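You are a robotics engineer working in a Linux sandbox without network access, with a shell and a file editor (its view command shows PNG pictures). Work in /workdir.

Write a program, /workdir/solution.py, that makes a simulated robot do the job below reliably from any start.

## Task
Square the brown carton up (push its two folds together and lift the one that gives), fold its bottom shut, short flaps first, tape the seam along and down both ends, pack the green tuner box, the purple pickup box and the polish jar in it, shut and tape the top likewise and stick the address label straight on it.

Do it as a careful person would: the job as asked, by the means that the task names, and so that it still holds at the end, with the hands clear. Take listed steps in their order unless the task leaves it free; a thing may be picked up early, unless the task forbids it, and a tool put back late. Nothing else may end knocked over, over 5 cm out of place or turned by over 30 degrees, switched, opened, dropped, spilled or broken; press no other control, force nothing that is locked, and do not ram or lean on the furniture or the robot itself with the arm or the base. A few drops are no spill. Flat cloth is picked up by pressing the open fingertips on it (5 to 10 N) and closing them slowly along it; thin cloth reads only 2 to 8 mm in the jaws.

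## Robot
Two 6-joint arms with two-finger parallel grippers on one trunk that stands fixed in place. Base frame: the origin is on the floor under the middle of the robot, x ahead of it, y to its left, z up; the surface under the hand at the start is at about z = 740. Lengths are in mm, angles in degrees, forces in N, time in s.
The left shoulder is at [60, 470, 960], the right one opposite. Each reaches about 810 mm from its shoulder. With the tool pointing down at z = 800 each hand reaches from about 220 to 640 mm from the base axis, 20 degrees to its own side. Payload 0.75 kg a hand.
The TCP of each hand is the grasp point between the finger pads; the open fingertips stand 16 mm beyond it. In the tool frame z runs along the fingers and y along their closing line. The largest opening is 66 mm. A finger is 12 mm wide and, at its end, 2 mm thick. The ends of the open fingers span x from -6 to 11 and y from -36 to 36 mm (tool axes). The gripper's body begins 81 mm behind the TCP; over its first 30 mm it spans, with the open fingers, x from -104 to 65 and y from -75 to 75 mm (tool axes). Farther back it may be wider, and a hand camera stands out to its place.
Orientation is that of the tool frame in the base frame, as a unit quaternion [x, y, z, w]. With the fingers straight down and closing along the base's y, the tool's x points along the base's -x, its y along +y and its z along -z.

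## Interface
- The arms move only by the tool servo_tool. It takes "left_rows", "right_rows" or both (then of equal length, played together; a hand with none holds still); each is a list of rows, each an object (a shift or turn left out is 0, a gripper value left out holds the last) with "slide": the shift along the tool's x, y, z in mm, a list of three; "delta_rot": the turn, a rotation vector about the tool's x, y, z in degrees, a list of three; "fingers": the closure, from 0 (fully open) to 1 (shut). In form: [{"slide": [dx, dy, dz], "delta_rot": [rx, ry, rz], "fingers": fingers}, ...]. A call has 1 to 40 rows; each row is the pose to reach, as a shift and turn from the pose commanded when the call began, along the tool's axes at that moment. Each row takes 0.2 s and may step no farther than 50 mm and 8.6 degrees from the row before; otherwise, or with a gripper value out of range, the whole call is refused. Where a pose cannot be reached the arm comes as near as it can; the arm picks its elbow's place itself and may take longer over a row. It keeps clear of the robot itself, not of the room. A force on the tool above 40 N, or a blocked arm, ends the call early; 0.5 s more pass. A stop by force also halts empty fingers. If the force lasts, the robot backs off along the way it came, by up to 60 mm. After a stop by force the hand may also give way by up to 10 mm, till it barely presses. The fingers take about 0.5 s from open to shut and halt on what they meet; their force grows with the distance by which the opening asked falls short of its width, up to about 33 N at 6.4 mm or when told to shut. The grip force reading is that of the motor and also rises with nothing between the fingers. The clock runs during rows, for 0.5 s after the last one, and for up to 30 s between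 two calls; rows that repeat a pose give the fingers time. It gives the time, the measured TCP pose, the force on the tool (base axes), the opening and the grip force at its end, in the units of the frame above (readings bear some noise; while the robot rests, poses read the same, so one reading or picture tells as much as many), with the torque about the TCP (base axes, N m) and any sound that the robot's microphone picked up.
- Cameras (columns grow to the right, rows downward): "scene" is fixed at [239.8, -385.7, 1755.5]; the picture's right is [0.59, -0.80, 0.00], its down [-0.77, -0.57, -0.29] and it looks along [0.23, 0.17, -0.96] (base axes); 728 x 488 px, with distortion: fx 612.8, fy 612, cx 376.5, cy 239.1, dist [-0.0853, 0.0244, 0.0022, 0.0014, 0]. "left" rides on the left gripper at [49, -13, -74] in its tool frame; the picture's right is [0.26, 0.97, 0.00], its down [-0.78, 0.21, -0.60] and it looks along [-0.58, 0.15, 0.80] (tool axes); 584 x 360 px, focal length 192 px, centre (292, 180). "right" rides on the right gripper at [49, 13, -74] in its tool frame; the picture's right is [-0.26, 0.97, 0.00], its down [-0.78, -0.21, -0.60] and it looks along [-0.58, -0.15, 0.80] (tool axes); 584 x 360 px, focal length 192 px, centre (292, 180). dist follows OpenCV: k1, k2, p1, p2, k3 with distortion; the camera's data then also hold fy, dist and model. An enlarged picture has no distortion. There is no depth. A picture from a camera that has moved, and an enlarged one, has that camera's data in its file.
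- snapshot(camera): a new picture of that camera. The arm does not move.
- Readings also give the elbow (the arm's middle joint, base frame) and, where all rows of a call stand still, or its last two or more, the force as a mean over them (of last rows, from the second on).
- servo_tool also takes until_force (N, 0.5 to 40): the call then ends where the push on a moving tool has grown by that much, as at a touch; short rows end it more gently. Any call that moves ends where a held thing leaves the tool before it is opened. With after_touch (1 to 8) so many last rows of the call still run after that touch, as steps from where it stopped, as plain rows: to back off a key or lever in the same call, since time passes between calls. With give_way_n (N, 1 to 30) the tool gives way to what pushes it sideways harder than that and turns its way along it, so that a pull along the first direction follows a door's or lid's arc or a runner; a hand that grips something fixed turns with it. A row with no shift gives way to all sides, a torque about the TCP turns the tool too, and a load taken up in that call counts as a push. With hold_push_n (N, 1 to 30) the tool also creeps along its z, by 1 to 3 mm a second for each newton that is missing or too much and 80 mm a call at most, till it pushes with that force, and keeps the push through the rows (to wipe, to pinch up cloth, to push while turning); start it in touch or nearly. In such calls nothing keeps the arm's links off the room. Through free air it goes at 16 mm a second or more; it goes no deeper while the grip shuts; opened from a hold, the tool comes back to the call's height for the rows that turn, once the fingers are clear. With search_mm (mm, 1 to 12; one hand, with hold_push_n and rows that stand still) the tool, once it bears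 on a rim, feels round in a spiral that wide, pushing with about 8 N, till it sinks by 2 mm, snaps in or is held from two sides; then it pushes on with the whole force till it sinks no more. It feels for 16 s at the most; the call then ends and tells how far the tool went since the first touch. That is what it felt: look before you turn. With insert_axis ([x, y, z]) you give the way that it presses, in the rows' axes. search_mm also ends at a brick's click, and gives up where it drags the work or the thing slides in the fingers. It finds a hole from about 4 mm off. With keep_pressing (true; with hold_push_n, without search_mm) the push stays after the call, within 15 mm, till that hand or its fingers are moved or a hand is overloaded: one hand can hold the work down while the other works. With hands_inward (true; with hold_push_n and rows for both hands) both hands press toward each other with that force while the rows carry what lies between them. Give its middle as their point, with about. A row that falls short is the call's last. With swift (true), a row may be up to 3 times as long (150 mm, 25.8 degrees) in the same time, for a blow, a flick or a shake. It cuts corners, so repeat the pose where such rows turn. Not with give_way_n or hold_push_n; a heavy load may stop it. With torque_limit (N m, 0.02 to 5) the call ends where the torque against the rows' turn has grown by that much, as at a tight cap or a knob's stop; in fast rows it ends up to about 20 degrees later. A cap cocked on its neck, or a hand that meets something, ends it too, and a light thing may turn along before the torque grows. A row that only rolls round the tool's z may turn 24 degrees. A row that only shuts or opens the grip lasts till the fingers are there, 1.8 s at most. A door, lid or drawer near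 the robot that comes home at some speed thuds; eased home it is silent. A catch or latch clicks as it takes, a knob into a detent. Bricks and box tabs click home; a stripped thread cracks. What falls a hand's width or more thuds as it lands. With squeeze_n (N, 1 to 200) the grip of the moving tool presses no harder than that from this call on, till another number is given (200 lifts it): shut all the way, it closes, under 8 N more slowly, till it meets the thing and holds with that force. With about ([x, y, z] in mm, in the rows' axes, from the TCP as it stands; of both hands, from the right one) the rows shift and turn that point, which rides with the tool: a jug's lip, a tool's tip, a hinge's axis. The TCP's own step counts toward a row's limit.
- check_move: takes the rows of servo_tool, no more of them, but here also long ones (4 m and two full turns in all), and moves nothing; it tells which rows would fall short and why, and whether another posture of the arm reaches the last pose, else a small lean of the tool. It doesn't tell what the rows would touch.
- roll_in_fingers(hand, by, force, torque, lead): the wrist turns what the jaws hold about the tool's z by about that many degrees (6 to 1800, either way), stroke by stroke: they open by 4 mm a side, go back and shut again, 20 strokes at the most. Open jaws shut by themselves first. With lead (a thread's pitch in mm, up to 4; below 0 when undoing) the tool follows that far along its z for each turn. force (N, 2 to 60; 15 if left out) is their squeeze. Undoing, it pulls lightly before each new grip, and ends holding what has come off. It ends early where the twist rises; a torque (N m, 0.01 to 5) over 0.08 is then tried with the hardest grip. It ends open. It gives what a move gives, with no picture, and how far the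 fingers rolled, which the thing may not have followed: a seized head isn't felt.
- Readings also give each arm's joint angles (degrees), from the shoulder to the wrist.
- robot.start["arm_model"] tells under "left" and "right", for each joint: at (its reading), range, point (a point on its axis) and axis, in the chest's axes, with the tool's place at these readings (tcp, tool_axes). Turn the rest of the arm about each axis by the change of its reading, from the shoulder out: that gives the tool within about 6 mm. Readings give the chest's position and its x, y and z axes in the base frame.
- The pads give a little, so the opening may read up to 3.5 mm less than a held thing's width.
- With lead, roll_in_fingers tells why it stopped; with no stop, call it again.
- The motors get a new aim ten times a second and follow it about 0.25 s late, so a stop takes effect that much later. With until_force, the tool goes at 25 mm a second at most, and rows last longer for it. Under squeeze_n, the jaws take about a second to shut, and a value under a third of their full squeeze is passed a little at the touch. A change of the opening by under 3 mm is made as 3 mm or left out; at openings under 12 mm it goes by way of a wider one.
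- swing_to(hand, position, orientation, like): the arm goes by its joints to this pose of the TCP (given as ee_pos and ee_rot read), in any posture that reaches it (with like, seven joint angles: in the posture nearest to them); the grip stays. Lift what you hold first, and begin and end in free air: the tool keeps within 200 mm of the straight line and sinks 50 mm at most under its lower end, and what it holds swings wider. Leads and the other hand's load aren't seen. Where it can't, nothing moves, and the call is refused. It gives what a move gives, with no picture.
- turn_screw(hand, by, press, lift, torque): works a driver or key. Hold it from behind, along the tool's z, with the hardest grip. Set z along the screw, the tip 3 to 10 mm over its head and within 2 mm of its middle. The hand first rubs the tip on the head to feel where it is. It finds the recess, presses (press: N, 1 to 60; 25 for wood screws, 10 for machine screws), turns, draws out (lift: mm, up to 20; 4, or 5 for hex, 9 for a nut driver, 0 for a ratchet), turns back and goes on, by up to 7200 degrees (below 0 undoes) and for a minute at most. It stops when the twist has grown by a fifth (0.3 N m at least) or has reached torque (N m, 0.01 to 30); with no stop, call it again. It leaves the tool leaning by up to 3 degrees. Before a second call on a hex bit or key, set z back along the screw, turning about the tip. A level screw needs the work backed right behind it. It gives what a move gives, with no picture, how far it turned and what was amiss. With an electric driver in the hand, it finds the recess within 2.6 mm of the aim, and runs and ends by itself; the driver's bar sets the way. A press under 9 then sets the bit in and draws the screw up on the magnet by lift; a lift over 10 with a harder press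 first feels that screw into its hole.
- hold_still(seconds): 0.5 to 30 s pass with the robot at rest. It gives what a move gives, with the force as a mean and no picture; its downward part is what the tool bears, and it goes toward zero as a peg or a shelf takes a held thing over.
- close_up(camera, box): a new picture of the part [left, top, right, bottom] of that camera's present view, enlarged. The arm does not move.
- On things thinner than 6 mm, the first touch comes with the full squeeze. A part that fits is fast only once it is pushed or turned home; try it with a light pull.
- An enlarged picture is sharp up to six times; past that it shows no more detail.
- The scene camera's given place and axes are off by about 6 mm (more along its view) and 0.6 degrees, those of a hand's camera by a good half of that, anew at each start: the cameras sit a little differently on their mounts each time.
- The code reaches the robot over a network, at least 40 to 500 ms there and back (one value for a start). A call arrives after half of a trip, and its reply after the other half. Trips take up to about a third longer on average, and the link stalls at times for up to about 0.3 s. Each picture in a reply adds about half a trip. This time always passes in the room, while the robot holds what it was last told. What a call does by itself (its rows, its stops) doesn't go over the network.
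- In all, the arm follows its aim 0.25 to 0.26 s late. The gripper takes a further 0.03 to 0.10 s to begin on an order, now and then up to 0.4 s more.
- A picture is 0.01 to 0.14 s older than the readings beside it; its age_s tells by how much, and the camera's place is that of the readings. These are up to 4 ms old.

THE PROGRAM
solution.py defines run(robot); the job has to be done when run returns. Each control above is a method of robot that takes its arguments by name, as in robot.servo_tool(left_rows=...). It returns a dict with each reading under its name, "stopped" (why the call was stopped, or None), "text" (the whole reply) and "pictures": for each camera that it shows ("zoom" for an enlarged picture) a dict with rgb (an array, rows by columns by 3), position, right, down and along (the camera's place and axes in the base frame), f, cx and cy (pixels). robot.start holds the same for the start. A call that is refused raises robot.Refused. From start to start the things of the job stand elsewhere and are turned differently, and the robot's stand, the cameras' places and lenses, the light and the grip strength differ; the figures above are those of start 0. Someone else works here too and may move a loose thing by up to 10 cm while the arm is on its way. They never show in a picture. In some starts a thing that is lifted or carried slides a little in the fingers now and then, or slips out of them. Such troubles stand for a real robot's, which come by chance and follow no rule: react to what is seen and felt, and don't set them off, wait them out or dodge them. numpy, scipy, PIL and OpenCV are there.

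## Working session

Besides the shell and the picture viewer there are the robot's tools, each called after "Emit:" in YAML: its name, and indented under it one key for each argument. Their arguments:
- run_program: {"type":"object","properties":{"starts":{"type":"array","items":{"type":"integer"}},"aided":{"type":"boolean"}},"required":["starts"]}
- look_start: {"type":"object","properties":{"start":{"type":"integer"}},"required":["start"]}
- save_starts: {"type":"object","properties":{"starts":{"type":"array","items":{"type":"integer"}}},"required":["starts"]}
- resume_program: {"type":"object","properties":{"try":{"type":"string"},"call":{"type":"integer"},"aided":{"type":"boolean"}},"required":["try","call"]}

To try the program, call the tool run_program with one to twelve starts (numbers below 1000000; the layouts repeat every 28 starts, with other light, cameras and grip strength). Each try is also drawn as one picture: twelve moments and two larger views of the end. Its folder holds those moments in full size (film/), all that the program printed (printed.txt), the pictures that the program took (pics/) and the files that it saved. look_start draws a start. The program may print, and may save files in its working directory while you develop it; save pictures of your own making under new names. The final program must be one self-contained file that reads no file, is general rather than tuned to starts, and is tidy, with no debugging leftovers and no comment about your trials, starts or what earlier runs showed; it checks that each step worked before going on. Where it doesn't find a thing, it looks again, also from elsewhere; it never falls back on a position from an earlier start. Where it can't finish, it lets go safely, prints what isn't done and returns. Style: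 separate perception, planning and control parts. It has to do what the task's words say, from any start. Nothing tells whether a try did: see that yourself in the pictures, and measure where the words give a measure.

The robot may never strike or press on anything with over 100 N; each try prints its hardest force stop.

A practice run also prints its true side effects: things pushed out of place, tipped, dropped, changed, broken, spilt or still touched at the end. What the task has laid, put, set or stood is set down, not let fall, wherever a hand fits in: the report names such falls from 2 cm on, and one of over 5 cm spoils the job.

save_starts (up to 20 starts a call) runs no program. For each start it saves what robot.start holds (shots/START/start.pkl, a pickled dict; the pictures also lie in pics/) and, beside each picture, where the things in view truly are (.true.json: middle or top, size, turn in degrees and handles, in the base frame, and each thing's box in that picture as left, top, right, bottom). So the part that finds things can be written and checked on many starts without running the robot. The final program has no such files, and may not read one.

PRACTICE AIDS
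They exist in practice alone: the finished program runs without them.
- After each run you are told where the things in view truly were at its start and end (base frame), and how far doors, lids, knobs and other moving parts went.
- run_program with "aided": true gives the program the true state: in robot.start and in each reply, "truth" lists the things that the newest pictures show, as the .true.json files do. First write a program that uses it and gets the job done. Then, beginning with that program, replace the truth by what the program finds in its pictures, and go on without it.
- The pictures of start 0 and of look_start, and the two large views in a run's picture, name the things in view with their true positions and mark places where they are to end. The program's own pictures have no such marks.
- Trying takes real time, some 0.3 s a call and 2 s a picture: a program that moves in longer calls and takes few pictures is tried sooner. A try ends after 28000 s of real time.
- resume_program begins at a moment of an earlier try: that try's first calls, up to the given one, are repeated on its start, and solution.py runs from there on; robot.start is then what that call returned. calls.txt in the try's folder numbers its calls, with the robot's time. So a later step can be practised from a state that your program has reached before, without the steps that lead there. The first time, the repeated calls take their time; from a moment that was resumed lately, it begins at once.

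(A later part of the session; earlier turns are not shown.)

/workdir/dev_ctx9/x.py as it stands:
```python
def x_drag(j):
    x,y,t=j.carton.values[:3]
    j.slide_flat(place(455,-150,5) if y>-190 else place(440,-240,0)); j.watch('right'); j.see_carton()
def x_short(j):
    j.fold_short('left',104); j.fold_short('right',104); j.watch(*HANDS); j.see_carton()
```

```bash
cd /workdir; for s in 12 44 47 9; do echo == $s; grep -n "gun\|felt\|edge\|wall \|snap\|steady" runs/079_start$s/log.txt | grep -v "~" | cut -c1-150 | head -75; done | head -150
```

```text
== 12
73:[gun] #256 t=481 | R 419,-619,858 lag 0,-3,5 F 2,1,-11 w 22
74:   gun err 7,-10,-5
76:    {'name': 'red tape gun', 'centre': [447.0, -604.0, 865.0], 'size': [307.0, 125.0, 58.0], 'yaw': 0.0, 'tilt': 15, 'foot_top_z': [799.0, 932.0], 
77:   gunfit -1,0,2,0,-9,0 5 0.09; 0,0,2,0,-13,0 23 0.49; 0,0,-1,0,9,0 4 0.08;
78:  gun #263 -127,-1,-47 phi -35 lag -6,2,-2 F -13,-11,-6 w 22 
79:  gun #264 -132,1,-46 phi -35 lag -2,-1,-4 F -16,-10,-4 w 22 
80:  gun #265 -132,2,-48 phi -35 lag -2,-1,-2 F -17,-9,-5 w 22 
81:  gun #266 -133,2,-48 phi -35 lag -1,-1,-2 F -16,-9,-4 w 22 
82:  gun #267 -128,-1,3 phi -27 lag -4,0,-4 F -3,-2,-11 w 23 rip
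83:   felt 15,0,0
84:    268 heard: snap, rip, rip, rip, rip
85:  gun #268 23,3,15 phi -12 lag -2,-1,2 F -2,-10,8 w 22 rip
87:[steady] #272 t=511 | L 410,-118,938 lag 6,1,-2 F 12,-12,21 w 0
88:  gun #273 106,3,12 phi 56 lag -1,-3,0 F -15,10,-5 w 22 rip
90:  gun #275 112,2,12 phi 56 lag -2,-2,0 F -16,11,-5 w 22 
91:  gun #276 118,2,11 phi 56 lag -3,-3,1 F -16,11,-5 w 22 
92:  gun #277 125,2,6 phi 55 lag -3,-2,5 F -19,12,-8 w 22 
93:   edge 5,0,0
94:  gun #278 136,3,-15 phi 60 lag 3,-2,-2 F 5,-1,0 w 22 
95:   wall 5,0,0
96:  gun #279 133,1,-48 phi 56 lag 4,2,1 F 22,-13,-5 w 22 
97:    282 heard: snap
98:  gun #282 133,0,-49 phi 44 lag 3,2,1 F 19,-12,-3 w 22 
184:[gun] #514 t=929 | R 428,-619,861 lag 1,-3,3 F 2,1,-12 w 22
185:   gun err 9,-10,-5
187:    {'name': 'red tape gun', 'centre': [456.0, -604.0, 867.0], 'size': [307.0, 125.0, 58.0], 'yaw': 1.0, 'tilt': 15, 'foot_top_z': [799.0, 935.0],
188:   gunfit -3,0,-1,0,-12,0 28 0.55; -1,0,-2,0,-15,0 36 0.75; 0,0,0,0,7,0 2 0.03;
189:  gun #521 -127,-1,-52 phi -35 lag -7,2,2 F -22,-13,-6 w 22 
190:  gun #522 -130,0,-52 phi -35 lag -5,1,1 F -22,-12,-6 w 22 rip
191:  gun #523 -130,0,-52 phi -34 lag -4,1,1 F -21,-12,-6 w 23 
192:  gun #524 -135,-1,-53 phi -34 lag -1,0,0 F -23,-11,-6 w 23 
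193:    525 heard: rip, snap, rip
194:  gun #525 -132,-1,0 phi -27 lag -2,0,-3 F -20,-12,-5 w 24 rip
195:   felt 20,0,0
196:  gun #526 25,0,17 phi -12 lag -4,0,1 F -7,-10,5 w 22 rip
198:[steady] #530 t=959 | L 402,-98,853 lag 2,0,-1 F 5,-5,18 w 0
199:  gun #531 114,1,7 phi 55 lag -8,-2,4 F -8,8,-1 w 22 rip
201:  gun #533 119,2,2 phi 55 lag -7,-3,8 F -9,9,-3 w 22 
202:   edge 4,0,0
203:  gun #534 136,1,-16 phi 60 lag 1,0,0 F 3,-1,0 w 22 
204:   wall 4,0,0
205:  gun #535 133,4,-49 phi 56 lag 4,-1,2 F 13,-11,-9 w 22 
206:    538 heard: snap
207:  gun #538 133,3,-52 phi 44 lag 2,-1,4 F 12,-9,-7 w 22 
== 44
73:[gun] #242 t=416 | R 420,-551,859 lag 2,-3,4 F 0,0,-10 w 22
74:   gun err 14,-9,-4
76:    {'name': 'red tape gun', 'centre': [443.0, -534.0, 865.0], 'size': [307.0, 125.0, 58.0], 'yaw': 4.0, 'tilt': 16, 'foot_top_z': [796.0, 934.0], 
77:   gunfit -3,-1,-3,1,-14,0 41 0.72; -2,-1,-4,1,-15,0 41 0.72; 0,0,0,0,7,0 0 0.00;
78:  gun #249 -132,-1,-50 phi -35 lag -2,1,-1 F -17,-11,-4 w 22 
79:  gun #250 -132,1,-50 phi -35 lag -2,0,-1 F -16,-9,-5 w 22 
80:  gun #251 -134,2,-49 phi -34 lag 0,-1,-2 F -19,-11,-4 w 22 
81:  gun #252 -129,-1,0 phi -27 lag -3,1,-1 F -4,0,-12 w 22 rip
82:   felt 7,0,0
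83:  gun #253 24,3,17 phi -13 lag -2,-3,1 F -3,-9,8 w 22 rip
85:[steady] #257 t=444 | L 416,-129,937 lag 4,-1,0 F 12,-12,22 w 0
86:  gun #258 103,2,13 phi 56 lag 0,-1,1 F -15,10,-3 w 22 rip
88:  gun #260 108,1,13 phi 57 lag 0,0,1 F -16,12,-4 w 22 
89:  gun #261 113,1,13 phi 57 lag 1,0,1 F -15,11,-5 w 22 
90:  gun #262 119,1,13 phi 57 lag 0,-1,1 F -16,11,-4 w 22 
91:  gun #263 124,1,13 phi 57 lag -1,-1,1 F -16,11,-4 w 22 
92:  gun #264 130,1,12 phi 57 lag -1,-1,1 F -16,10,-5 w 22 
93:  gun #265 137,2,8 phi 56 lag -2,-2,5 F -16,12,-8 w 22 
94:  gun #266 142,2,7 phi 56 lag -2,-2,5 F -18,11,-9 w 22 
95:   edge 13,0,0
96:  gun #267 133,0,-14 phi 60 lag 5,2,-2 F 6,-2,1 w 22 
97:   wall 13,0,0
98:  gun #268 130,0,-47 phi 56 lag 5,3,2 F 21,-14,-5 w 22 
99:    271 heard: snap
100:  gun #271 130,0,-48 phi 44 lag 5,2,1 F 18,-13,-2 w 22 
187:[gun] #506 t=837 | R 429,-551,859 lag 1,-1,4 F 2,1,-10 w 22
188:   gun err 14,-8,-4
190:    {'name': 'red tape gun', 'centre': [452.0, -534.0, 865.0], 'size': [307.0, 125.0, 58.0], 'yaw': 4.0, 'tilt': 16, 'foot_top_z': [796.0, 935.0],
191:   gunfit -1,0,0,0,-13,0 41 0.76; -1,0,-1,0,-13,0 41 0.77; 0,0,0,0,7,0 0 0.00;
192:  gun #513 -130,0,-51 phi -34 lag -5,1,0 F -20,-10,-7 w 22 
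193:  gun #514 -132,1,-49 phi -34 lag -3,0,-2 F -25,-12,-7 w 22 rip
194:  gun #515 -132,2,-49 phi -34 lag -3,-1,-2 F -24,-14,-6 w 22 
195:  gun #516 -132,2,-48 phi -34 lag -3,-1,-3 F -24,-12,-6 w 23 
196:    517 heard: rip, snap, rip
197:  gun #517 -128,-1,1 phi -27 lag -5,1,-3 F -19,-13,-4 w 23 rip
198:   felt 12,0,0
199:    518 heard: snap, rip, rip, rip, rip
200:  gun #518 25,2,19 phi -12 lag -4,-4,-1 F -7,-10,7 w 22 rip
202:[steady] #522 t=866 | L 409,-102,852 lag 4,-1,1 F 2,-3,16 w 0
203:  gun #523 104,3,11 phi 56 lag 0,-2,2 F -10,9,-2 w 22 rip
205:  gun #525 109,4,11 phi 56 lag 0,-3,2 F -9,9,0 w 22 
206:  gun #526 114,4,11 phi 56 lag 0,-3,2 F -11,10,0 w 22 
207:  gun #527 120,5,11 phi 56 lag 0,-3,2 F -10,10,0 w 22 
208:  gun #528 128,6,8 phi 56 lag -2,-4,4 F -8,10,-3 w 22 
209:  gun #529 133,7,4 phi 55 lag -1,-4,6 F -11,10,-4 w 22 
210:   edge 10,0,0
211:  gun #530 132,2,-12 phi 60 lag 5,-1,-3 F 4,-1,1 w 22 
212:  gun #531 132,4,-15 phi 60 lag 4,-2,0 F 12,-7,-6 w 22 
213:  gun #532 131,5,-17 phi 61 lag 6,-1,2 F 15,-11,-9 w 23 
214:  gun #533 134,5,-17 phi 60 lag 3,-2,2 F 17,-11,-8 w 23 rip
215:   wall -1,0,0
216:    534 heard: rip, snap, rip
217:  gun #534 133,3,-49 phi 56 lag 4,-1,2 F 15,-11,-9 w 23 rip
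218:    537 heard: snap
219:  gun #537 133,4,-49 phi 44 lag 3,-3,1 F 15,-10,-6 w 23 
== 47
72:[gun] #243 t=487 | R 434,-638,860 lag 1,-4,4 F 1,0,-12 w 22
73:   gun err 7,-3,1
75:    {'name': 'red tape gun', 'centre': [455.0, -613.0, 874.0], 'size': [307.0, 125.0, 58.0], 'yaw': 19.0, 'tilt': 1, 'foot_top_z': [842.0, 907.0], 
76:   gunfit -1,0,0,0,-1,0 40 0.75; 0,0,-1,0,-2,0 40 0.75; -2,0,0,0,-1,0 42 0.78;
77:  gun #250 -129,0,-52 phi -34 lag -6,0,1 F -14,-8,-5 w 22 
78:  gun #251 -133,1,-52 phi -34 lag -2,-1,0 F -11,-6,-8 w 22 
79:  gun #252 -130,-2,0 phi -27 lag -4,1,-3 F -7,0,-10 w 22 rip
80:   felt 7,0,0
81:  gun #253 26,4,16 phi -13 lag -2,-4,2 F -3,-2,6 w 22 rip
83:[steady] #257 t=517 | L 416,-127,938 lag 3,0,-2 F 12,-11,21 w 0
84:  gun #258 106,3,11 phi 56 lag -2,-3,2 F -14,8,-1 w 22 rip
86:  gun #260 111,2,11 phi 56 lag -2,-3,2 F -14,9,-2 w 22 rip
87:  gun #261 116,2,11 phi 57 lag -2,-2,2 F -16,7,-3 w 22 
88:  gun #262 120,2,11 phi 57 lag -2,-2,3 F -15,9,-3 w 22 
89:  gun #263 127,2,11 phi 56 lag -3,-2,3 F -15,8,-5 w 22 
90:  gun #264 135,4,4 phi 56 lag -4,-4,7 F -16,9,-7 w 22 
91:   edge 6,0,0
92:  gun #265 138,2,-18 phi 59 lag 1,-2,-1 F 6,1,1 w 22 rip
93:   wall 6,0,0
94:  gun #266 137,0,-51 phi 55 lag 1,1,3 F 22,-10,-6 w 22 rip
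95:    269 heard: snap
96:  gun #269 138,1,-53 phi 43 lag 1,0,3 F 20,-10,-3 w 22 
182:[gun] #500 t=975 | R 438,-646,859 lag 2,0,4 F 0,0,-14 w 22
183:   gun err 9,0,0
185:    {'name': 'red tape gun', 'centre': [460.0, -621.0, 874.0], 'size': [307.0, 125.0, 58.0], 'yaw': 19.0, 'tilt': 1, 'foot_top_z': [844.0, 904.0],
186:   gunfit -2,0,0,0,0,0 39 0.80; -1,0,0,0,-1,0 39 0.80; -3,-1,0,0,0,0 39 0.80;
187:  gun #507 -129,-1,-52 phi -35 lag -5,2,2 F -15,-8,-11 w 22 rip
188:  gun #508 -133,0,-51 phi -34 lag -2,1,-1 F -17,-8,-8 w 22 
189:    509 heard: snap, rip, rip
190:  gun #509 -131,-3,0 phi -27 lag -3,2,-2 F -15,-9,-8 w 22 rip
191:   felt 6,0,0
192:  gun #510 24,4,15 phi -12 lag -3,-2,2 F -6,-8,5 w 22 rip
194:[steady] #514 t=1008 | L 385,-110,853 lag 4,1,0 F 8,-10,18 w 0
195:  gun #515 105,4,11 phi 56 lag -1,-2,2 F -9,6,1 w 22 rip
197:  gun #517 109,3,11 phi 57 lag -1,-2,3 F -10,7,2 w 22 
198:  gun #518 115,4,11 phi 56 lag -1,-3,3 F -10,7,2 w 22 
199:  gun #519 120,3,10 phi 56 lag -2,-2,3 F -10,6,1 w 22 
200:  gun #520 128,4,8 phi 56 lag -3,-3,4 F -8,6,-1 w 22 
201:  gun #521 134,6,1 phi 55 lag -2,-3,9 F -12,7,-3 w 22 
202:   edge 5,0,0
203:  gun #522 137,2,-16 phi 60 lag 1,0,-2 F 4,1,0 w 22 
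204:   wall 5,0,0
205:    523 heard: rip, snap, rip
206:  gun #523 135,1,-50 phi 55 lag 3,0,2 F 14,-8,-9 w 22 rip
207:    526 heard: snap
208:  gun #526 135,3,-52 phi 43 lag 3,-1,3 F 15,-8,-7 w 22 
== 9
73:[gun] #243 t=412 | R 426,-611,859 lag 0,-2,4 F 2,-3,-11 w 22
```

```bash
cd /workdir; cat dev/mont.py; ls runs/079_start12/pics | grep zoom; cat dev/t9.py; cat mk.py | head -3; cat dev/x.py
```

```text
import sys,glob,cv2,numpy as np,os
# usage: mont.py rundir [cols] [width] [filter...]
d=sys.argv[1]; d=d if os.path.isdir(d) else sorted(glob.glob('/workdir/runs/%03d_*'%int(d)))[0] if d!='last' else sorted(glob.glob('/workdir/runs/*'))[-1]
cols=int(sys.argv[2]); w=int(sys.argv[3]); sel=sys.argv[4:]
fs=[f for f in sorted(glob.glob(d+'/pics/*.png')) if not os.path.basename(f).startswith('000')]
if sel:
    out=[]
    for s in sel:
        if ':' in s: out+=fs[slice(*[int(a) if a else None for a in s.split(':')])]
        else: out+=[f for f in fs if s in os.path.basename(f)]
    fs=out
h=int(w*0.66); ims=[]
for f in fs:
    im=cv2.imread(f); k=min(w/im.shape[1],h/im.shape[0]); im=cv2.resize(im,None,fx=k,fy=k,interpolation=cv2.INTER_AREA)
    im=(255*(im/255.)**0.75).astype(np.uint8)
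    c=np.zeros((h,w,3),np.uint8); c[:im.shape[0],:im.shape[1]]=im[:h,:w]
    cv2.putText(c,os.path.basename(f)[:-4],(5,18),0,0.55,(0,255,255),1); ims.append(c)
while len(ims)%cols: ims.append(np.zeros_like(ims[0]))
cv2.imwrite('/workdir/tmp/m.jpg',np.vstack([np.hstack(ims[i:i+cols]) for i in range(0,len(ims),cols)]),[1,88]); print(d,len(fs))
306_zoom.json
306_zoom.png
323_zoom.json
323_zoom.png
325_zoom.json
325_zoom.png
327_zoom.json
327_zoom.png
563_zoom.json
563_zoom.png
579_zoom.json
579_zoom.png
581_zoom.json
581_zoom.png
583_zoom.json
583_zoom.png
596_zoom.json
596_zoom.png
598_zoom.json
598_zoom.png
602_zoom.json
602_zoom.png
604_zoom.json
604_zoom.png
612_zoom.json
612_zoom.png
614_zoom.json
614_zoom.png
617_zoom.json
617_zoom.png
624_zoom.json
624_zoom.png
631_zoom.json
631_zoom.png
633_zoom.json
633_zoom.png
import os,sys; os.chdir('/workdir/tmp')
exec(open('/workdir/solution.py').read())
from builtins import print
np.set_printoptions(precision=0,suppress=True)
LAY=pickle.load(open('layouts.pkl','rb'))
def blocks_of(L):
    T=things_of_the_job(); out=[]
    for k in ('tape gun','label feeder','leaflet'): T[k].values=np.array(LAY[L][k],float); out+=T[k].blocks
    return out
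def tr(f,*a):
    try: return f(*a)
    except Trouble as e: return 'NO '+str(e)
def kept(path):
    out=[]
    with open(path,'rb') as f:
        try:
            while True:
                ws,extra=pickle.load(f); vs=[]
                for w in ws:
                    v=object.__new__(View); v.__dict__.update(w); v.optics=Optics(); v.optics.__dict__.update(w['optics']); v.scores={}
                    l=np.log(cv2.GaussianBlur(v.rgb.astype(np.float32),(0,0),0.7)+6); v.tones=np.dstack([l[...,0]-l[...,1],l[...,2]-l[...,1],l[...,1]]); vs.append(v)
                out.append((vs,*extra))
        except EOFError: return out
def draw(v,sets,P=None,half=90,k=4):
    im=cv2.resize(v.rgb[...,::-1],None,fx=k,fy=k,interpolation=cv2.INTER_CUBIC); im=np.ascontiguousarray((255*(im/255.)**0.75).astype(np.uint8))
    for solids,c in sets:
        for s in solids:
            px=(v.project(s)+.5)*k-.5; cv2.polylines(im,[np.round(px[hull(px)]).astype(np.int32)],True,c,1)
    if P is None: return im
    u=(v.project(P)*k).astype(int); h=half*k; im=cv2.copyMakeBorder(im,h,h,h,h,0); u=np.clip(u,0,(im.shape[1]-2*h,im.shape[0]-2*h)); return im[u[1]:u[1]+2*h,u[0]:u[0]+2*h]
def why(hand,path,flip=0):
    path=path[:1]+route(path[0],path[1:],40,10)
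    first=postures(hand,path[0]); qs=follow(hand,path,first[flip]) if first else None
    if qs is None: return 'far'
    P=np.vstack([apply(T,hand_points()) for T in path])
    v={'J%d:'%(i+1):np.minimum(qs[:,i]-LOW[i],HIGH[i]-qs[:,i]).min() for i in range(6)}
    v.update(elb=qs[:,2].min()-18,fold=160-qs[:,2].max(),w=np.abs(qs[:,4]).min()-4,pl=PLATFORM.distance(P).min()-8,po=POST.distance(P).min(),st=60-np.abs(np.diff(qs,axis=0)).max())
    k=min(v,key=v.get); return '%s%d'%(k,v[k])+('/%d'%qs[:,2].min() if qs[:,2].min()<62 else '')
exec(sys.argv[1])
#!/usr/bin/env python3
"""mk.py stage,stage,... [extra files] [@try_start:stage] [-v] -> solution.py"""
import sys,glob,pickle,base64
def x_way(j):
    rig=j.rig; j.rest('left')
    for q0 in ((80,-18,104,-60,48,54),(80,-35,110,0,48,0),(80,0,100,0,20,0),(80,0,100,0,75,0),(80,-25,70,0,60,0),(80,25,78,0,78,0),(80,-18,140,0,30,0),(80,10,50,0,30,0)):
        q0=vec(*q0); j.travel('right',forward('right',q0)); A=rig.arm['right']; q0=A.read.copy()
        qs=[q0+vec(d,0,0,0,0,0) for d in range(2,62,2)]
        Ds=[inv(A.sent)@forward('right',q) for q in qs]
        r=rig.robot.check_move(right_rows=[{'slide':D[:3,3].tolist(),'delta_rot':rotvec(D[:3,:3]).tolist()} for D in Ds])
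        m=re.search(r'rows? (\d+)',r['text']); print(I(q0),r['text'][:260].replace('\n',' '))
        if m:
            q=qs[int(m.group(1))-1]; fr=links('right',q); P=apply(fr[3],hand_points())
            print('   q1',q[0].round(),'elbow',I(fr[1][:3,3]),'wrist',I(fr[2][:3,3]),'tcp',I(fr[3][:3,3]),'hand min x',I(P[np.argmin(P[:,0])]))
```

```bash
cd /workdir; cat dev/eye.py; sed -n 1,183p dev/find.py
```

```text
ERRORS = {'left': vec(1.5, 1, 1, 3, 3, 3, 2.5, 2.5, 5, 0.3, 0.3, 0.3), 'scene': vec(5, 5, 12, 0.6, 0.6, 0.6)}
ERRORS['right'] = ERRORS['left']

# Tests of a colour: weights on log(red/green), log(blue/green) and log(green), each less the table's; the values for 'not' and 'surely'.
COLOURS = {'brown': [((1, -1, 0), 0.07, 0.33)], 'red': [((1, 0.3, 0), 0.3, 0.7)], 'dark': [((0, 0.5, -1), 0.2, 0.7)],
           'white': [((-0.5, 0.5, 1), 0.05, 0.45)],
           'green tuner box': [((-1, -0.3, 0), 0.1, 0.3), (Y, -0.7, -0.45)],
           'purple pickup box': [((1.3, 1, 0), 0.14, 0.36), (X, -0.02, 0.06), (Y, 0.02, 0.1)],
           'polish jar': [((-1.2, -1, 0), 0.2, 0.6), (X, -0.16, -0.05)]}


def hull(points):
    return cv2.convexHull(points.astype(np.float32), returnPoints=False).ravel()


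def sample(image, px, outside=0.0):
    px = px.astype(np.float32).reshape(len(px), -1, 2)
    return cv2.remap(image, px[..., 0], px[..., 1], cv2.INTER_LINEAR, borderMode=cv2.BORDER_CONSTANT, borderValue=outside)


class View:
    """A picture, with what is known of the camera that took it."""

    def __init__(self, camera, picture, read, optics):
        self.camera, self.read, self.optics = camera, read, optics
        rgb = np.ascontiguousarray(picture['rgb'][..., :3])
        self.f = vec(picture['f'], picture.get('fy', picture['f']))
        self.middle = vec(picture['cx'], picture['cy']) - 0.5
        if np.any(picture.get('dist', 0)):
            K = np.array([[self.f[0], 0, self.middle[0]], [0, self.f[1], self.middle[1]], [0, 0, 1]])
            rgb = cv2.undistort(rgb, K, np.array(picture['dist'], float))
        self.rgb = rgb
        axes = Rotation.from_matrix(np.column_stack([picture[k] for k in ('right', 'down', 'along')])).as_matrix()
        self.mount = pose(picture['position'], axes)
        if camera in HANDS:
            self.mount = inv(forward(camera, read)) @ self.mount
        light = np.log(cv2.GaussianBlur(rgb.astype(np.float32), (0, 0), 0.7) + 6)
        self.tones = np.dstack([light[..., 0] - light[..., 1], light[..., 2] - light[..., 1], light[..., 1]])
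        self.hidden = np.zeros(rgb.shape[:2], np.uint8)
        self.scores = {}

    def pose(self, error=None):
        e = self.optics.error[self.camera] if error is None else error
        T = self.mount @ pose(e[-6:-3], from_rotvec(e[-3:]))
        return T if self.read is None else forward(self.camera, self.read + e[:6]) @ T

    def from_tool(self):
        """The same picture, for things that are given in the tool frame."""
        view = copy.copy(self)
        view.read, view.hidden = None, np.zeros_like(self.hidden)
        return view

    def project(self, points, T=None):
        T = self.pose() if T is None else T
        P = (np.asarray(points, float) - T[:3, 3]) @ T[:3, :3]
        return P[..., :2] / np.maximum(P[..., 2:], 8.0) * self.f + self.middle

    def cover(self, solids, T=None):
        T = self.pose() if T is None else T
        mask = np.zeros(self.rgb.shape[:2], np.uint8)
        for solid in solids:
            if ((solid - T[:3, 3]) @ T[:3, 2]).max() > 8:
                px = np.clip(self.project(solid, T), -20000, 20000)
                cv2.fillConvexPoly(mask, np.round(px[hull(px)] * 8).astype(np.int32), 1, shift=3)
        return mask

    def hide(self, solids, rim=5):
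        self.hidden |= cv2.dilate(self.cover(solids), np.ones((2 * rim + 1,) * 2, np.uint8))

    def hide_robot(self, solids):
        """Hides the dark pixels where these solids may be."""
        self.hide(solids, 9)
        maybe, self.hidden = self.hidden, self.hidden.copy()
        dark = cv2.dilate((self.score('dark') > 0.5).astype(np.uint8), np.ones((5, 5), np.uint8))
        self.hidden = maybe & dark

    def table_tones(self):
        px = self.project(lattice(np.arange(400, 620, 8), np.arange(-750, 380, 8), (TABLE,)))
        tones = sample(self.tones, px)[:, 0][sample(self.hidden, px, 1)[:, 0] == 0]
        if len(tones) < 100:
            tones = self.tones[self.hidden == 0]
        tones = tones[tones[:, 2] > np.percentile(tones[:, 2], 80) - 0.45]
        warm = tones[:, 0] - tones[:, 1]
        return np.median(tones[np.abs(warm - np.percentile(warm, 30)) < 0.08], axis=0)

    def score(self, colour):
        """For each pixel, from 0 to 1, how surely it has this colour."""
        if colour not in self.scores:
            if 'table' not in self.scores:
                here = self.table_tones()
                self.scores['table'] = np.append(self.optics.cast.setdefault(self.camera, here[:2]), here[2])
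            tones = self.tones - self.scores['table']
            s = np.min([np.clip((tones @ weights - none) / (sure - none), 0, 1) for weights, none, sure in COLOURS[colour]], axis=0).astype(np.float32)
            if colour in ITEMS or colour == 'white':
                s = cv2.morphologyEx(s, cv2.MORPH_CLOSE, np.ones((3, 3), np.uint8))
                filled = np.zeros(s.shape, np.uint8)
                for contour in cv2.findContours((s > 0.6).astype(np.uint8), cv2.RETR_EXTERNAL, cv2.CHAIN_APPROX_SIMPLE)[0]:
                    cv2.fillConvexPoly(filled, cv2.convexHull(contour), 1)
                s = np.maximum(s, cv2.erode(filled, np.ones((3, 3), np.uint8)))
            self.scores[colour] = s
        return self.scores[colour]

    def outline(self, solids, T, step=4.0):
        """Points on the outline of some convex solids: two corners' numbers, the share of the second, and the outward normal."""
        corners, first, rows = np.vstack(solids), 0, []
        px, depth = self.project(corners, T), (corners - T[:3, 3]) @ T[:3, 2]
        for solid in solids:
            ring = first + hull(px[first:first + len(solid)])
            centre = px[ring].mean(0)
            first += len(solid)
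            for a, b in zip(ring, np.roll(ring, -1)):
                d = px[b] - px[a]
                length = np.hypot(*d)
                if min(depth[a], depth[b]) > 20 and length > 1.0:
                    n = vec(d[1], -d[0]) / length
                    count = int(np.clip(length / step + 0.5, 1, 60))
                    rows += [(a, b, (i + 0.5) / count, *(n if n @ (px[a] - centre) > 0 else -n)) for i in range(count)]
        rows = np.array(rows).reshape(-1, 5)
        ends, share, normals = rows[:, :2].astype(int), rows[:, 2:3], rows[:, 3:]
        if not len(rows):
            return ends, share, normals
        at = self.project(between(corners, ends, share), T)
        blocked = self.cover(solids, T) | self.hidden
        keep = (sample(blocked, at + 2 * normals, 1) + sample(blocked, at + 4 * normals, 1) + sample(self.hidden, at - 2 * normals, 1))[:, 0] == 0
        return ends[keep], share[keep], normals[keep]

    def edges(self, colour, at, normals, reach):
        """How far along each normal the colour ends, and whether it plainly does."""
        ts = np.arange(-reach - 1, reach + 1.01, 0.5)
        px = at[:, None] + ts[None, :, None] * normals[:, None]
        w, score = max(1.5, reach / 5) * normals[:, None], self.score(colour)
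        fall = sample(score, px - w) - sample(score, px + w) + 0.5 * (sample(score, px - 2 * w) - sample(score, px + 2 * w))
        fall *= (sample(self.hidden, px - 2 * w, 1) + sample(self.hidden, px + 2 * w, 1)) == 0
        best = np.argmax(fall * np.exp(-0.5 * (ts / reach) ** 2), axis=1)
        peak = fall[np.arange(len(at)), best]
        weights = np.maximum(fall - 0.6 * peak[:, None], 0) * (np.abs(ts - ts[best][:, None]) <= max(3, reach / 2.5)) + 1e-9
        shift = (weights * ts).sum(1) / weights.sum(1)
        if reach <= 4:
            for _ in range(2):
                tones = sample(self.tones, at[:, None] + (shift[:, None] + np.arange(-3, 3.1, 0.5))[..., None] * normals[:, None])
                level = np.exp(tones[..., 2]) if colour in ('dark', 'white') else tones @ COLOURS[colour][0][0]
                inside, outside = level[:, :2].mean(1, keepdims=True), level[:, -2:].mean(1, keepdims=True)
                share = np.clip((level[:, 2:-2] - outside) / (inside - outside + 1e-9), -0.2, 1.2)
                shift = shift + np.clip(4.5 * (share.mean(1) - 0.5), -1, 1)
        return shift, peak > 0.45


def between(corners, ends, share):
    return corners[ends[:, 0]] * (1 - share) + corners[ends[:, 1]] * share


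class Optics:
    """What has been learnt of the cameras: the errors of their places, and their colour casts."""

    def __init__(self):
        self.error = {c: np.zeros(len(spread)) for c, spread in ERRORS.items()}
        self.cast = {}


class Model:
    """A thing in some views: parts(values) gives its solids by colour; the values are expected within spread."""

    def __init__(self, parts, values, spread, views):
        self.parts, self.views = parts, views
        self.values, self.spread = np.array(values, float), np.array(spread, float)
        self.expected = self.values.copy()
        self.agreement, self.seen = 0.0, 0

    def measure(self, reach, calibrate):
        """For each view: how far the edges lie off the outline, and how that changes with the values and the camera's errors."""
        variants = [self.parts(v) for v in [self.values] + list(self.values + 0.05 * np.eye(len(self.values)))]
        good = total = 0
        for view in self.views:
            T, error = view.pose(), view.optics.error[view.camera]
            moved = [view.pose(error + 0.05 * e) for e in np.eye(len(error))] if calibrate else []
            for colour, solids in variants[0].items():
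                ends, share, normals = view.outline(solids, T)
                if len(ends):
                    points = between(np.vstack(solids), ends, share)
                    at = view.project(points, T)
                    shift, plain = view.edges(colour, at, normals, reach)
                    good, total = good + np.sum(plain & (np.abs(shift) < 2)), total + len(at)
                    others = [view.project(between(np.vstack(v[colour]), ends, share), T) for v in variants[1:]]
                    others += [view.project(points, M) for M in moved]
                    yield view.camera, shift[plain], ((np.array(others) - at) * normals).sum(2).T[plain] / 0.05
        self.agreement, self.seen = good / max(total, 1), int(good)


def fit(models, reaches=(24, 16, 10, 6, 4, 3, 3), optics=None):
    """Moves the models, and the cameras of the optics if given, till the outlines lie on the colours' edges."""
    cameras = list(ERRORS) if optics else []
    blocks = [m.values for m in models] + [optics.error[c] for c in cameras]
    starts = np.cumsum([0] + [len(b) for b in blocks])
    spread = np.concatenate([m.spread for m in models] + [ERRORS[c] for c in cameras])
    expected = np.concatenate([m.expected for m in models] + [0 * ERRORS[c] for c in cameras])
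    for reach in reaches:
        J, r = [np.zeros((0, len(spread)))], [np.zeros(0)]
        for i, model in enumerate(models):
            for camera, shift, change in model.measure(reach, bool(optics)):
                columns = [i] + ([len(models) + cameras.index(camera)] if optics else [])
                J.append(np.zeros((len(shift), len(spread))))
                J[-1][:, np.concatenate([np.arange(starts[k], starts[k + 1]) for k in columns])] = change
                r.append(shift)
        J, r, step = np.vstack(J), np.concatenate(r), np.zeros(len(spread))
        for scale in (reach, reach / 2, reach / 4, reach / 4):
            w = 1 / (1 + ((r - J @ step) / scale) ** 2) ** 2 / (0.8 * reach) ** 2
            step = np.linalg.solve(J.T @ (J * w[:, None]) + np.diag(spread ** -2.0),
                                   J.T @ (w * r) + (expected - np.concatenate(blocks)) / spread ** 2)
        for block, first in zip(blocks, starts):
            block += step[first:first + len(block)]
def fingertip_parts(_):
    """The ends of the open fingers, in the tool frame."""
    return {'dark': [np.vstack([lattice((-1 - 0.16 * d, 10.4 + 0.223 * d), [k * (33 + w) for w in (0, 0.6 + 0.38 * d)], (15.1 - d,))
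                                for d in (0, 36)]) for k in (-1, 1)]}


class Thing:
    """A thing on a level surface: its solids by colour, patches that give it away from above, and how it may be turned.

    A patch is (colour, height, size, middle); values are x, y and the turn of the thing's frame.
    """

    def __init__(self, name, solids, patches, turns, boxes):
        self.name, self.solids, self.patches, self.turns, self.boxes = name, solids, patches, turns, boxes
        self.values, self.z = None, TABLE

    @property
    def frame(self):
        return place(*self.values, self.z)

    @property
    def blocks(self):
        return [standing_block(self.frame @ foot, size) for size, foot in self.boxes]

    def parts(self, values):
        return {colour: [apply(place(*values, self.z), s) for s in solids] for colour, solids in self.solids.items()}


def packed_thing(name):
    size = ITEMS[name]
    return Thing(name, {name: item_solids(name, pose())}, [(name, size[2] / 2, np.add(size[:2], 6), (0, 0))],
                 (0,) if name == 'polish jar' else range(0, 180, 10), [(size, pose())])


def things_of_the_job():
    flat = carton_solids(lying_frame(0, 0, 0, 2.0), 2.0, (0,) * 4, (0,) * 4)
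    things = [Thing('flat carton', {'brown': [s - TABLE * Z for s in flat]}, [('brown', 8, (274, 412), (0, -85))],
                    range(-40, 41, 5), [((274, 414, 14), pose(-85 * Y))]),
              Thing('tape gun', {'red': [HANDLE + 29 * Z], 'brown': [ROLL + 29 * Z]},
                    [('red', 35, (129, 26), (-125, -24)), ('brown', 35, (96, 96), (0, 0))], range(-70, 71, 7),
                    [((108, 108, 58), pose()), ((140, 26, 48), pose((-124, -23, 0))), ((70, 60, 58), pose((85, -46, 0)))]),
              Thing('label feeder', {'white': [cuboid(LABEL, (-60, 0, FEEDER[2]))]},
                    [('white', FEEDER[2], LABEL[:2], (-60, 0)), ('dark', 50, (110, 120), (10, 0))], range(-60, 61, 8),
                    [(FEEDER, pose()), ((46, 76, 77), pose(-60 * X))]),
              Thing('leaflet', {'white': [apply(EASEL, cuboid((1, 420, 297), (0, 0, 148)))]}, [('white', 0, (30, 400), (15, 0))], range(-21, 22, 3),
                    [((160, 430, 305), EASEL @ pose(75 * X))])]
    return {t.name: t for t in things + [packed_thing(name) for name in ITEMS]}


def search(views, thing, middle, reach, cell=4.0):
    """Where, within reach of the middle, the views best show the thing's patches; and how well, up to 1."""
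    half = int(np.ceil(max(np.hypot(*(np.abs(m) + np.divide(s, 2))) for _, _, s, m in thing.patches) / cell)) + 5
    xs, ys = (c + cell * np.arange(-half - int(r / cell), half + int(r / cell) + 1) for c, r in zip(middle, np.broadcast_to(reach, 2)))
    grid = np.dstack(np.meshgrid(xs, ys, indexing='ij'))
    maps = []
    for colour, height, _, _ in thing.patches:
        points = np.dstack([grid, np.full(grid.shape[:2], thing.z + height)])
        total, weight = np.zeros((2, *grid.shape[:2]), np.float32)
        for view in views:
            px = view.project(points)
            seen = sample(view.hidden, px, 1) == 0
            total += seen * (2 * sample(view.score(colour), px) - 1)
            weight += seen
        maps.append(total / (weight + 0.05))
    local, found = cell * np.dstack(np.meshgrid(*[np.arange(-half, half + 1)] * 2, indexing='ij')), []
    for turn in thing.turns:
        match = 0
        for evidence, (_, _, size, centre) in zip(maps, thing.patches):
            out = (np.abs(local @ rz(turn)[:2, :2] - centre) - np.divide(size, 2)).max(2)
            inside, ring = out < 0, (out > 2) & (out < 18)
            match = match + cv2.matchTemplate(evidence, (inside / inside.sum() - ring / ring.sum()).astype(np.float32), cv2.TM_CCORR)
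        i, j = np.unravel_index(np.argmax(match), match.shape)
        found.append((float(match[i, j]) / 2 / len(maps), xs[i + half], ys[j + half], turn))
    quality, *values = max(found)
    return np.array(values, float), quality


def locate(views, thing, middle, reach):
    """Finds a thing near the middle and notes its place; tells whether it did."""
    values, quality = search(views, thing, middle, reach)
    if quality < 0.22:
        return False
    model = Model(thing.parts, values, (20, 20, 20 if len(thing.turns) > 1 else 0.01), views)
    fit([model], (12, 8, 5, 4, 3, 3))
    if model.agreement < 0.4 or model.seen < 15:
        return False
    thing.values = model.values
    return True


def locate_leaflet(views, leaflet, middle, reach):
    """The leaflet's foot shows its distance and its turn; where it stands along that line is told by its outline."""
    foot, _ = search(views, leaflet, middle, reach)
    models = [Model(leaflet.parts, foot + along * direction(foot[2] + 90), (30, 40, 10), views) for along in (-160, -80, 0, 80, 160)]
    for model in models:
        fit([model], (20, 14, 9, 6, 4, 3))
    model = max(models, key=lambda m: m.seen)
    leaflet.values = model.values if model.seen > 40 else None


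def brown_area(views, carton):
    """How much of a carton's outline, in mm², the views show to be brown, less what they show not to be."""
    total = 0.0
    for view in views:
        scale = np.linalg.norm(view.pose()[:3, 3] - carton.frame[:3, 3]) / view.f[0]
        total += scale ** 2 * (2 * view.score('brown') - 1)[(view.cover(carton.solids) > 0) & (view.hidden == 0)].sum()
    return total


def search_carton(views, guess, reach, turn):
    """The guess, shifted and turned so that it lies on brown in all the views."""
    shifts = lattice(*[np.arange(-reach, reach + 1, 12.0)] * 2, (0,))
    found = []
    for angle in np.arange(-turn, turn + 1, 7.0):
        carton = Carton(guess.values + np.eye(8)[2] * angle, guess.z)
        points = np.vstack([[0.8 * p + 0.2 * s.mean(0) for p in s[[0, 3, 5, 6]]] for s in carton.solids])
        match = 0
        for view in views:
            px = view.project(points + shifts[:, None])
            match = match + np.where(sample(view.hidden, px, 1) > 0, 0.7, sample(view.score('brown'), px)).mean(1)
        for i in np.argsort(-match)[:3]:
            found.append(Carton(carton.values + np.append(shifts[i], np.zeros(5)), guess.z))
    return max(found, key=lambda c: brown_area(views, c))


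def fit_carton(views, guess, flaps=3.0):
    """The carton that best matches the views, near a guess whose flaps' angles are known that well; and how well it does."""
    lying = guess.z == Carton.LYING
    model = Model(guess.parts, guess.values, [25, 25, 10, 15 if lying else 4 if guess.z == Carton.BOTTOM_UP else 1, *np.broadcast_to(flaps, 4)], views)
    fit([model], (20, 14, 9, 6, 4, 3, 3))
    return Carton(model.values, guess.z), model.agreement if model.seen > 40 else 0.0


def fit_gun(views, hand, grasp):
    """How the hand, at this pose, holds the tape gun; and how well the views agree with that."""
    def gun_frame(v):
        return hand @ pose(v[:3], from_rotvec(v[3:])) @ inv(grasp)

    def parts(v):
        return {'red': [apply(gun_frame(v), HANDLE)], 'brown': [apply(gun_frame(v), s) for s in (ROLL, STRIP, ON_ROLLER)]}

    models = [Model(parts, (0, 0, 0, 0, swing, 0), (6, 4, 6, 2, 8, 2), views) for swing in (0, -7, 7)]
    for model in models:
        fit([model], (9, 6, 4, 3, 3))
    print('   gunfit',*['%s %d %.2f;'%(I(m.values),m.seen,m.agreement) for m in models])
    model = max(models, key=lambda m: m.seen)
    return inv(gun_frame(model.values)) @ hand, model.agreement if model.seen > 15 else 0.0


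class Sight:
    """Takes pictures, and learns from the first ones how far the cameras and the joints' readings are off."""

    def __init__(self, rig):
        self.rig, self.optics = rig, Optics()

    def view(self, camera):
        rig, solids = self.rig, []
        picture = rig.robot.snapshot(camera=camera)['pictures'][camera]
        view = View(camera, picture, rig.arm[camera].read if camera in HANDS else None, self.optics)
        for hand, arm in rig.arm.items():
            solids += [column(hand).corners]
            if hand == camera:
                solids += [apply(arm.at, np.vstack([finger_points(arm.width, k), lattice((-26, 28), [k * (arm.width / 2 + w) for w in (0, 40)], (-36, -64))]))
                           for k in (-1, 1)]
            else:
                solids += [b.corners for b in arm_blocks(hand, arm.q)]
        view.hide_robot(solids)
        if camera in HANDS:
            view.hidden[300:] = 1
        return view

    def calibrate(self, things, views, open_views, reaches):
        """Fits the things' places, the cameras' errors and the joints' offsets together."""
        fingers = Model(fingertip_parts, (), (), [v.from_tool() for v in open_views])
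        fit([fingers], (12, 12, 8, 8, 6, 4), self.optics)
        models = [Model(t.parts, t.values, (200, 200, 40), views) for t in things]
        fit([fingers] + models, reaches, self.optics)
        for thing, model in zip(things, models):
            thing.values = model.values
        for hand, arm in self.rig.arm.items():
            arm.want = arm.want - arm.offset + self.optics.error[hand][:6]
            arm.offset = self.optics.error[hand][:6].copy()
        return models[0].agreement
```

```bash
cd /workdir; cat > tmp/tp.py <<'E'
import glob,cv2,numpy as np,sys
rows=[]
for d in sys.argv[1:]:
    fs=sorted(glob.glob('/workdir/runs/%s/pics/*_zoom.png'%d))
    ims=[]
    for i in (1,2,3,5,6,7):
        if i<len(fs):
            im=cv2.resize(cv2.imread(fs[i]),(320,210),interpolation=cv2.INTER_AREA); im=(255*(im/255.)**0.75).astype(np.uint8); cv2.putText(im,d[4:]+' %d'%i,(3,14),0,0.45,(0,255,255),1)
        else: im=np.zeros((210,320,3),np.uint8)
        ims.append(im)
    rows.append(np.hstack(ims))
cv2.imwrite('/workdir/tmp/m.jpg',np.vstack(rows),[1,88])
E
python3 tmp/tp.py 079_start47 079_start9 079_start44 079_start12 079_start10
```

```text
(no output)
```

View /workdir/tmp/m.jpg

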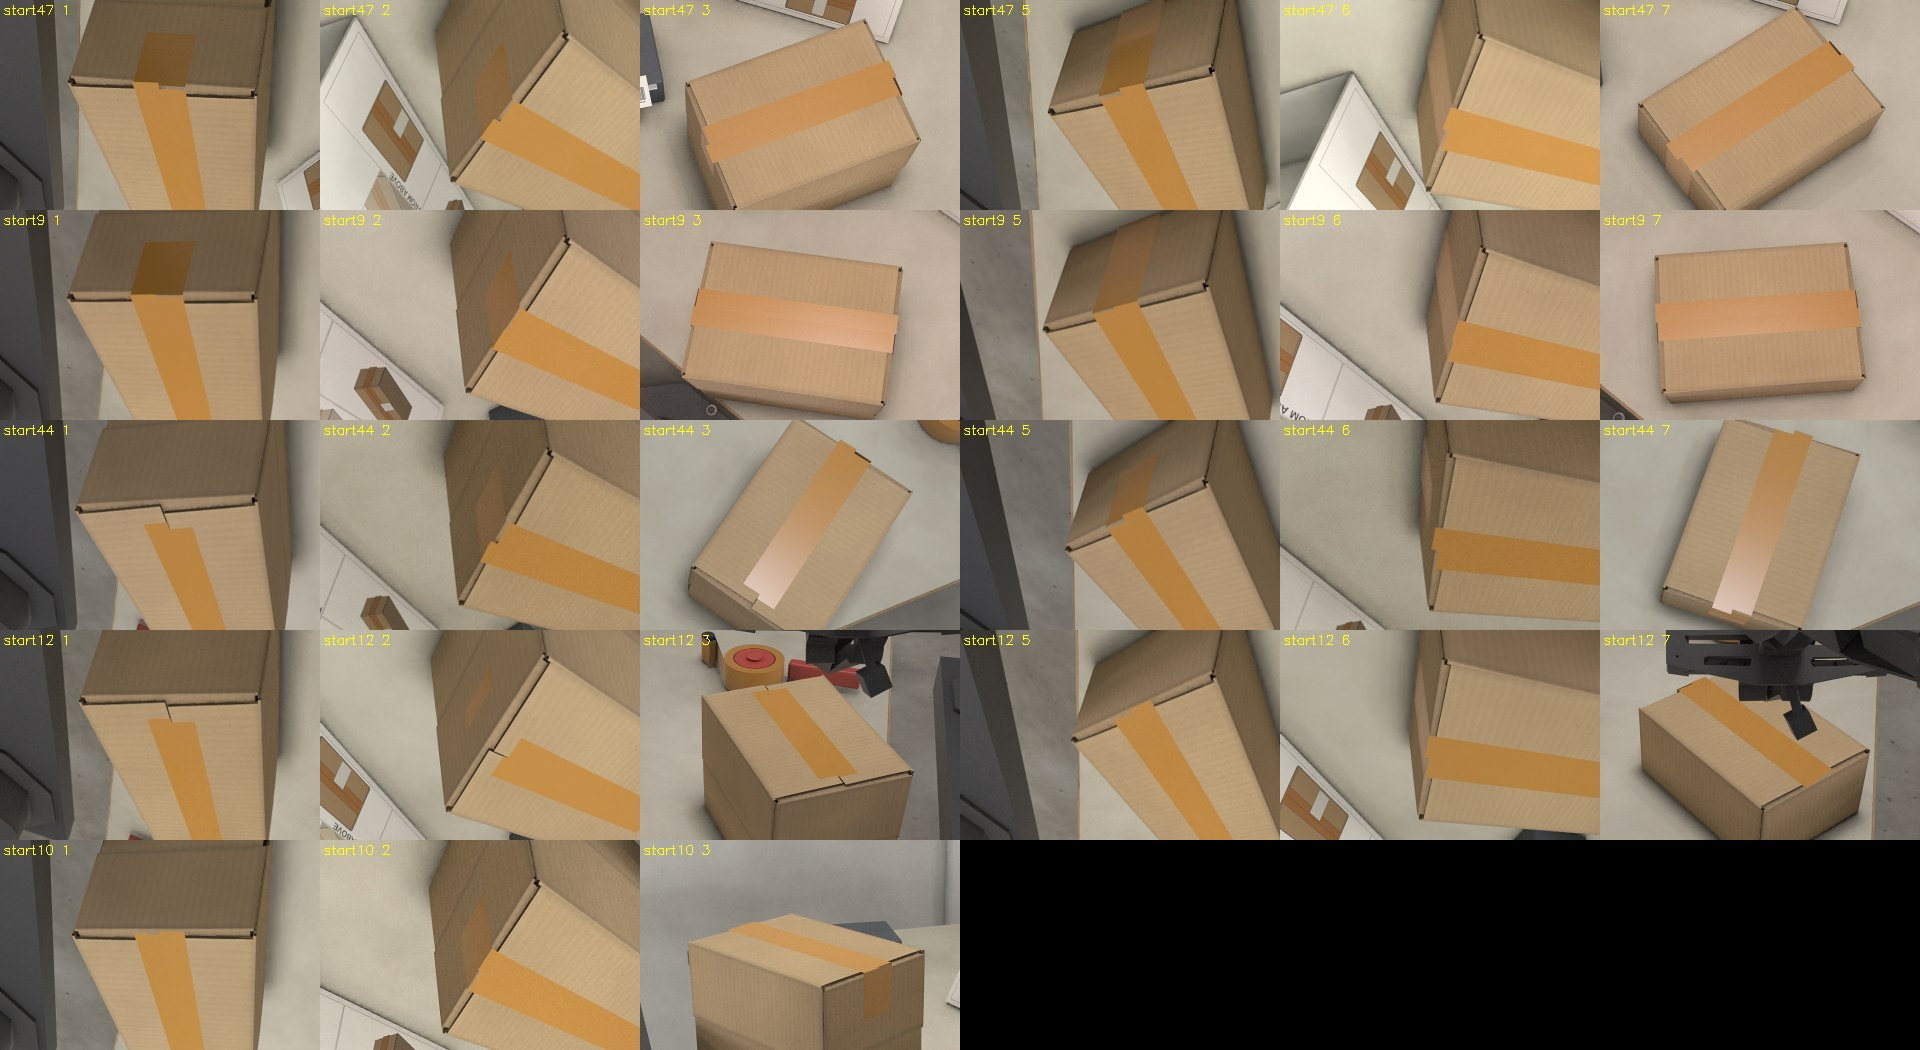

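```bash
cd /workdir; cat dev/gungeo.py; ls tmp | head -80 | tr '\n' ' '; ls pics | head -30
```

```text
exec(open('dev/base.py').read())
import json
im=cv2.imread('runs/003_start0/pics/006_zoom.png'); c=json.load(open('runs/003_start0/pics/006_zoom.json'))
im5=cv2.imread('runs/003_start0/pics/005_zoom.png'); c5=json.load(open('runs/003_start0/pics/005_zoom.json'))
def back(c,u,v,z):
    d=np.array(c['along'])+np.array(c['right'])*(u-c['cx'])/c['f']+np.array(c['down'])*(v-c['cy'])/c['f']
    return np.array(c['position'])+d*(z-c['position'][2])/d[2]
def proj(c,P):
    d=P-np.array(c['position']); z=d@np.array(c['along'])
    return np.stack([c['cx']+c['f']*(d@np.array(c['right']))/z,c['cy']+c['f']*(d@np.array(c['down']))/z],-1)
hub=back(c5,335,147,798); a=back(c5,320,257,787); b=back(c5,231,452,787)
print(hub,a,b, np.linalg.norm(a-b))
u=unit(a-b); v=np.cross(Z,u)
s=4
U,V=np.meshgrid(np.arange(-200,150,1/s),np.arange(80,-90,-1/s))
P=np.array([hub[0],hub[1],793])+U[...,None]*u+V[...,None]*v
m=proj(c5,P).astype(np.float32)
o=cv2.remap(im5,m[...,0],m[...,1],cv2.INTER_CUBIC); o=(255*(o/255.)**0.6).astype(np.uint8)
for x in range(-200,150,20):
    cv2.line(o,((x+200)*s,0),((x+200)*s,o.shape[0]),(200,200,0),1); cv2.putText(o,str(x),((x+200)*s+2,12),0,0.4,(0,255,255))
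for y in range(-80,81,20):
    cv2.line(o,(0,(80-y)*s),(o.shape[1],(80-y)*s),(200,200,0),1); cv2.putText(o,str(y),(2,(80-y)*s-2),0,0.4,(0,255,255))
cv2.imwrite('tmp/m.jpg',o)
a.py camfit.pkl d1.txt e.py e1.txt ed1.py keep_gun.pkl l12.png l15.png l18.png l19.png l20.png l5.png lay.txt layouts.pkl log.txt m.jpg m1.jpg m2.jpg mont0.jpg mont1.jpg mont2.jpg mont3.jpg moves.pkl notes.txt p1.py p2.py p3.py p4.py p5.py q.py states.pkl tp.py truth.pkl views.pkl why.txt 
```

```bash
cd /workdir; cat > tmp/tp2.py <<'E'
import glob,cv2,numpy as np,sys
ims=[]
for d in sys.argv[1:]:
    fs=sorted(glob.glob('/workdir/runs/%s/pics/*_zoom.png'%d))
    for i in (0,4):
        if i<len(fs):
            im=cv2.resize(cv2.imread(fs[i]),(480,320),interpolation=cv2.INTER_AREA); im=(255*(im/255.)**0.6).astype(np.uint8); cv2.putText(im,d[4:]+' %d'%i,(3,14),0,0.45,(0,255,255),1); ims.append(im)
while len(ims)%4: ims.append(0*ims[0])
cv2.imwrite('/workdir/tmp/m.jpg',np.vstack([np.hstack(ims[i:i+4]) for i in range(0,len(ims),4)]),[1,88])
E
python3 tmp/tp2.py 079_start47 079_start9 079_start44 079_start12 
```

```text
(no output)
```

View /workdir/tmp/m.jpg

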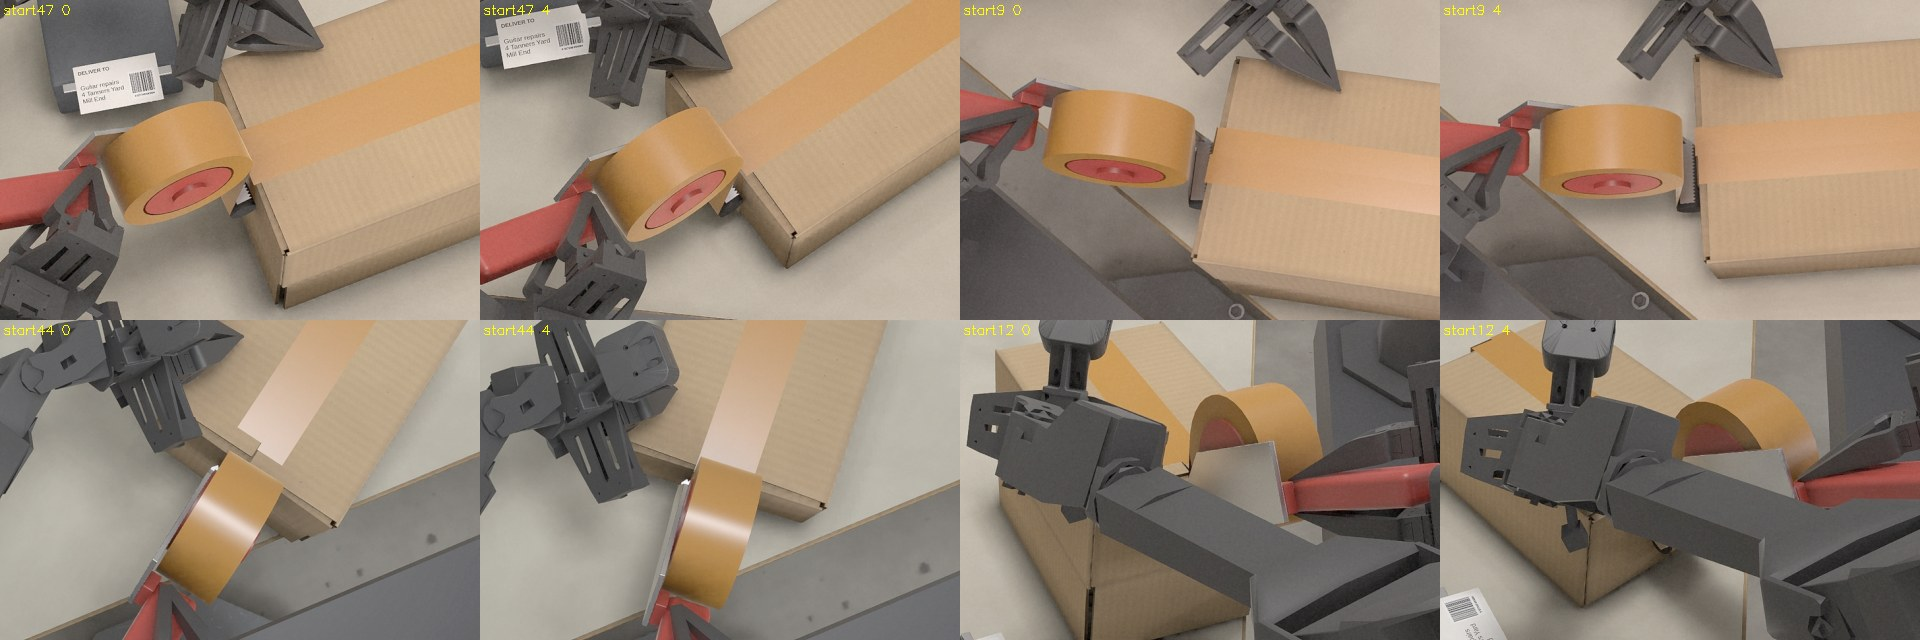

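```bash
cd /workdir; python3 dev/gungeo.py
```

```text
[ 566.6591241  -608.29246866  798.        ] [ 506.84387028 -637.06125222  787.        ] [ 378.41739939 -651.54285522  787.        ] 129.24037778804214
```

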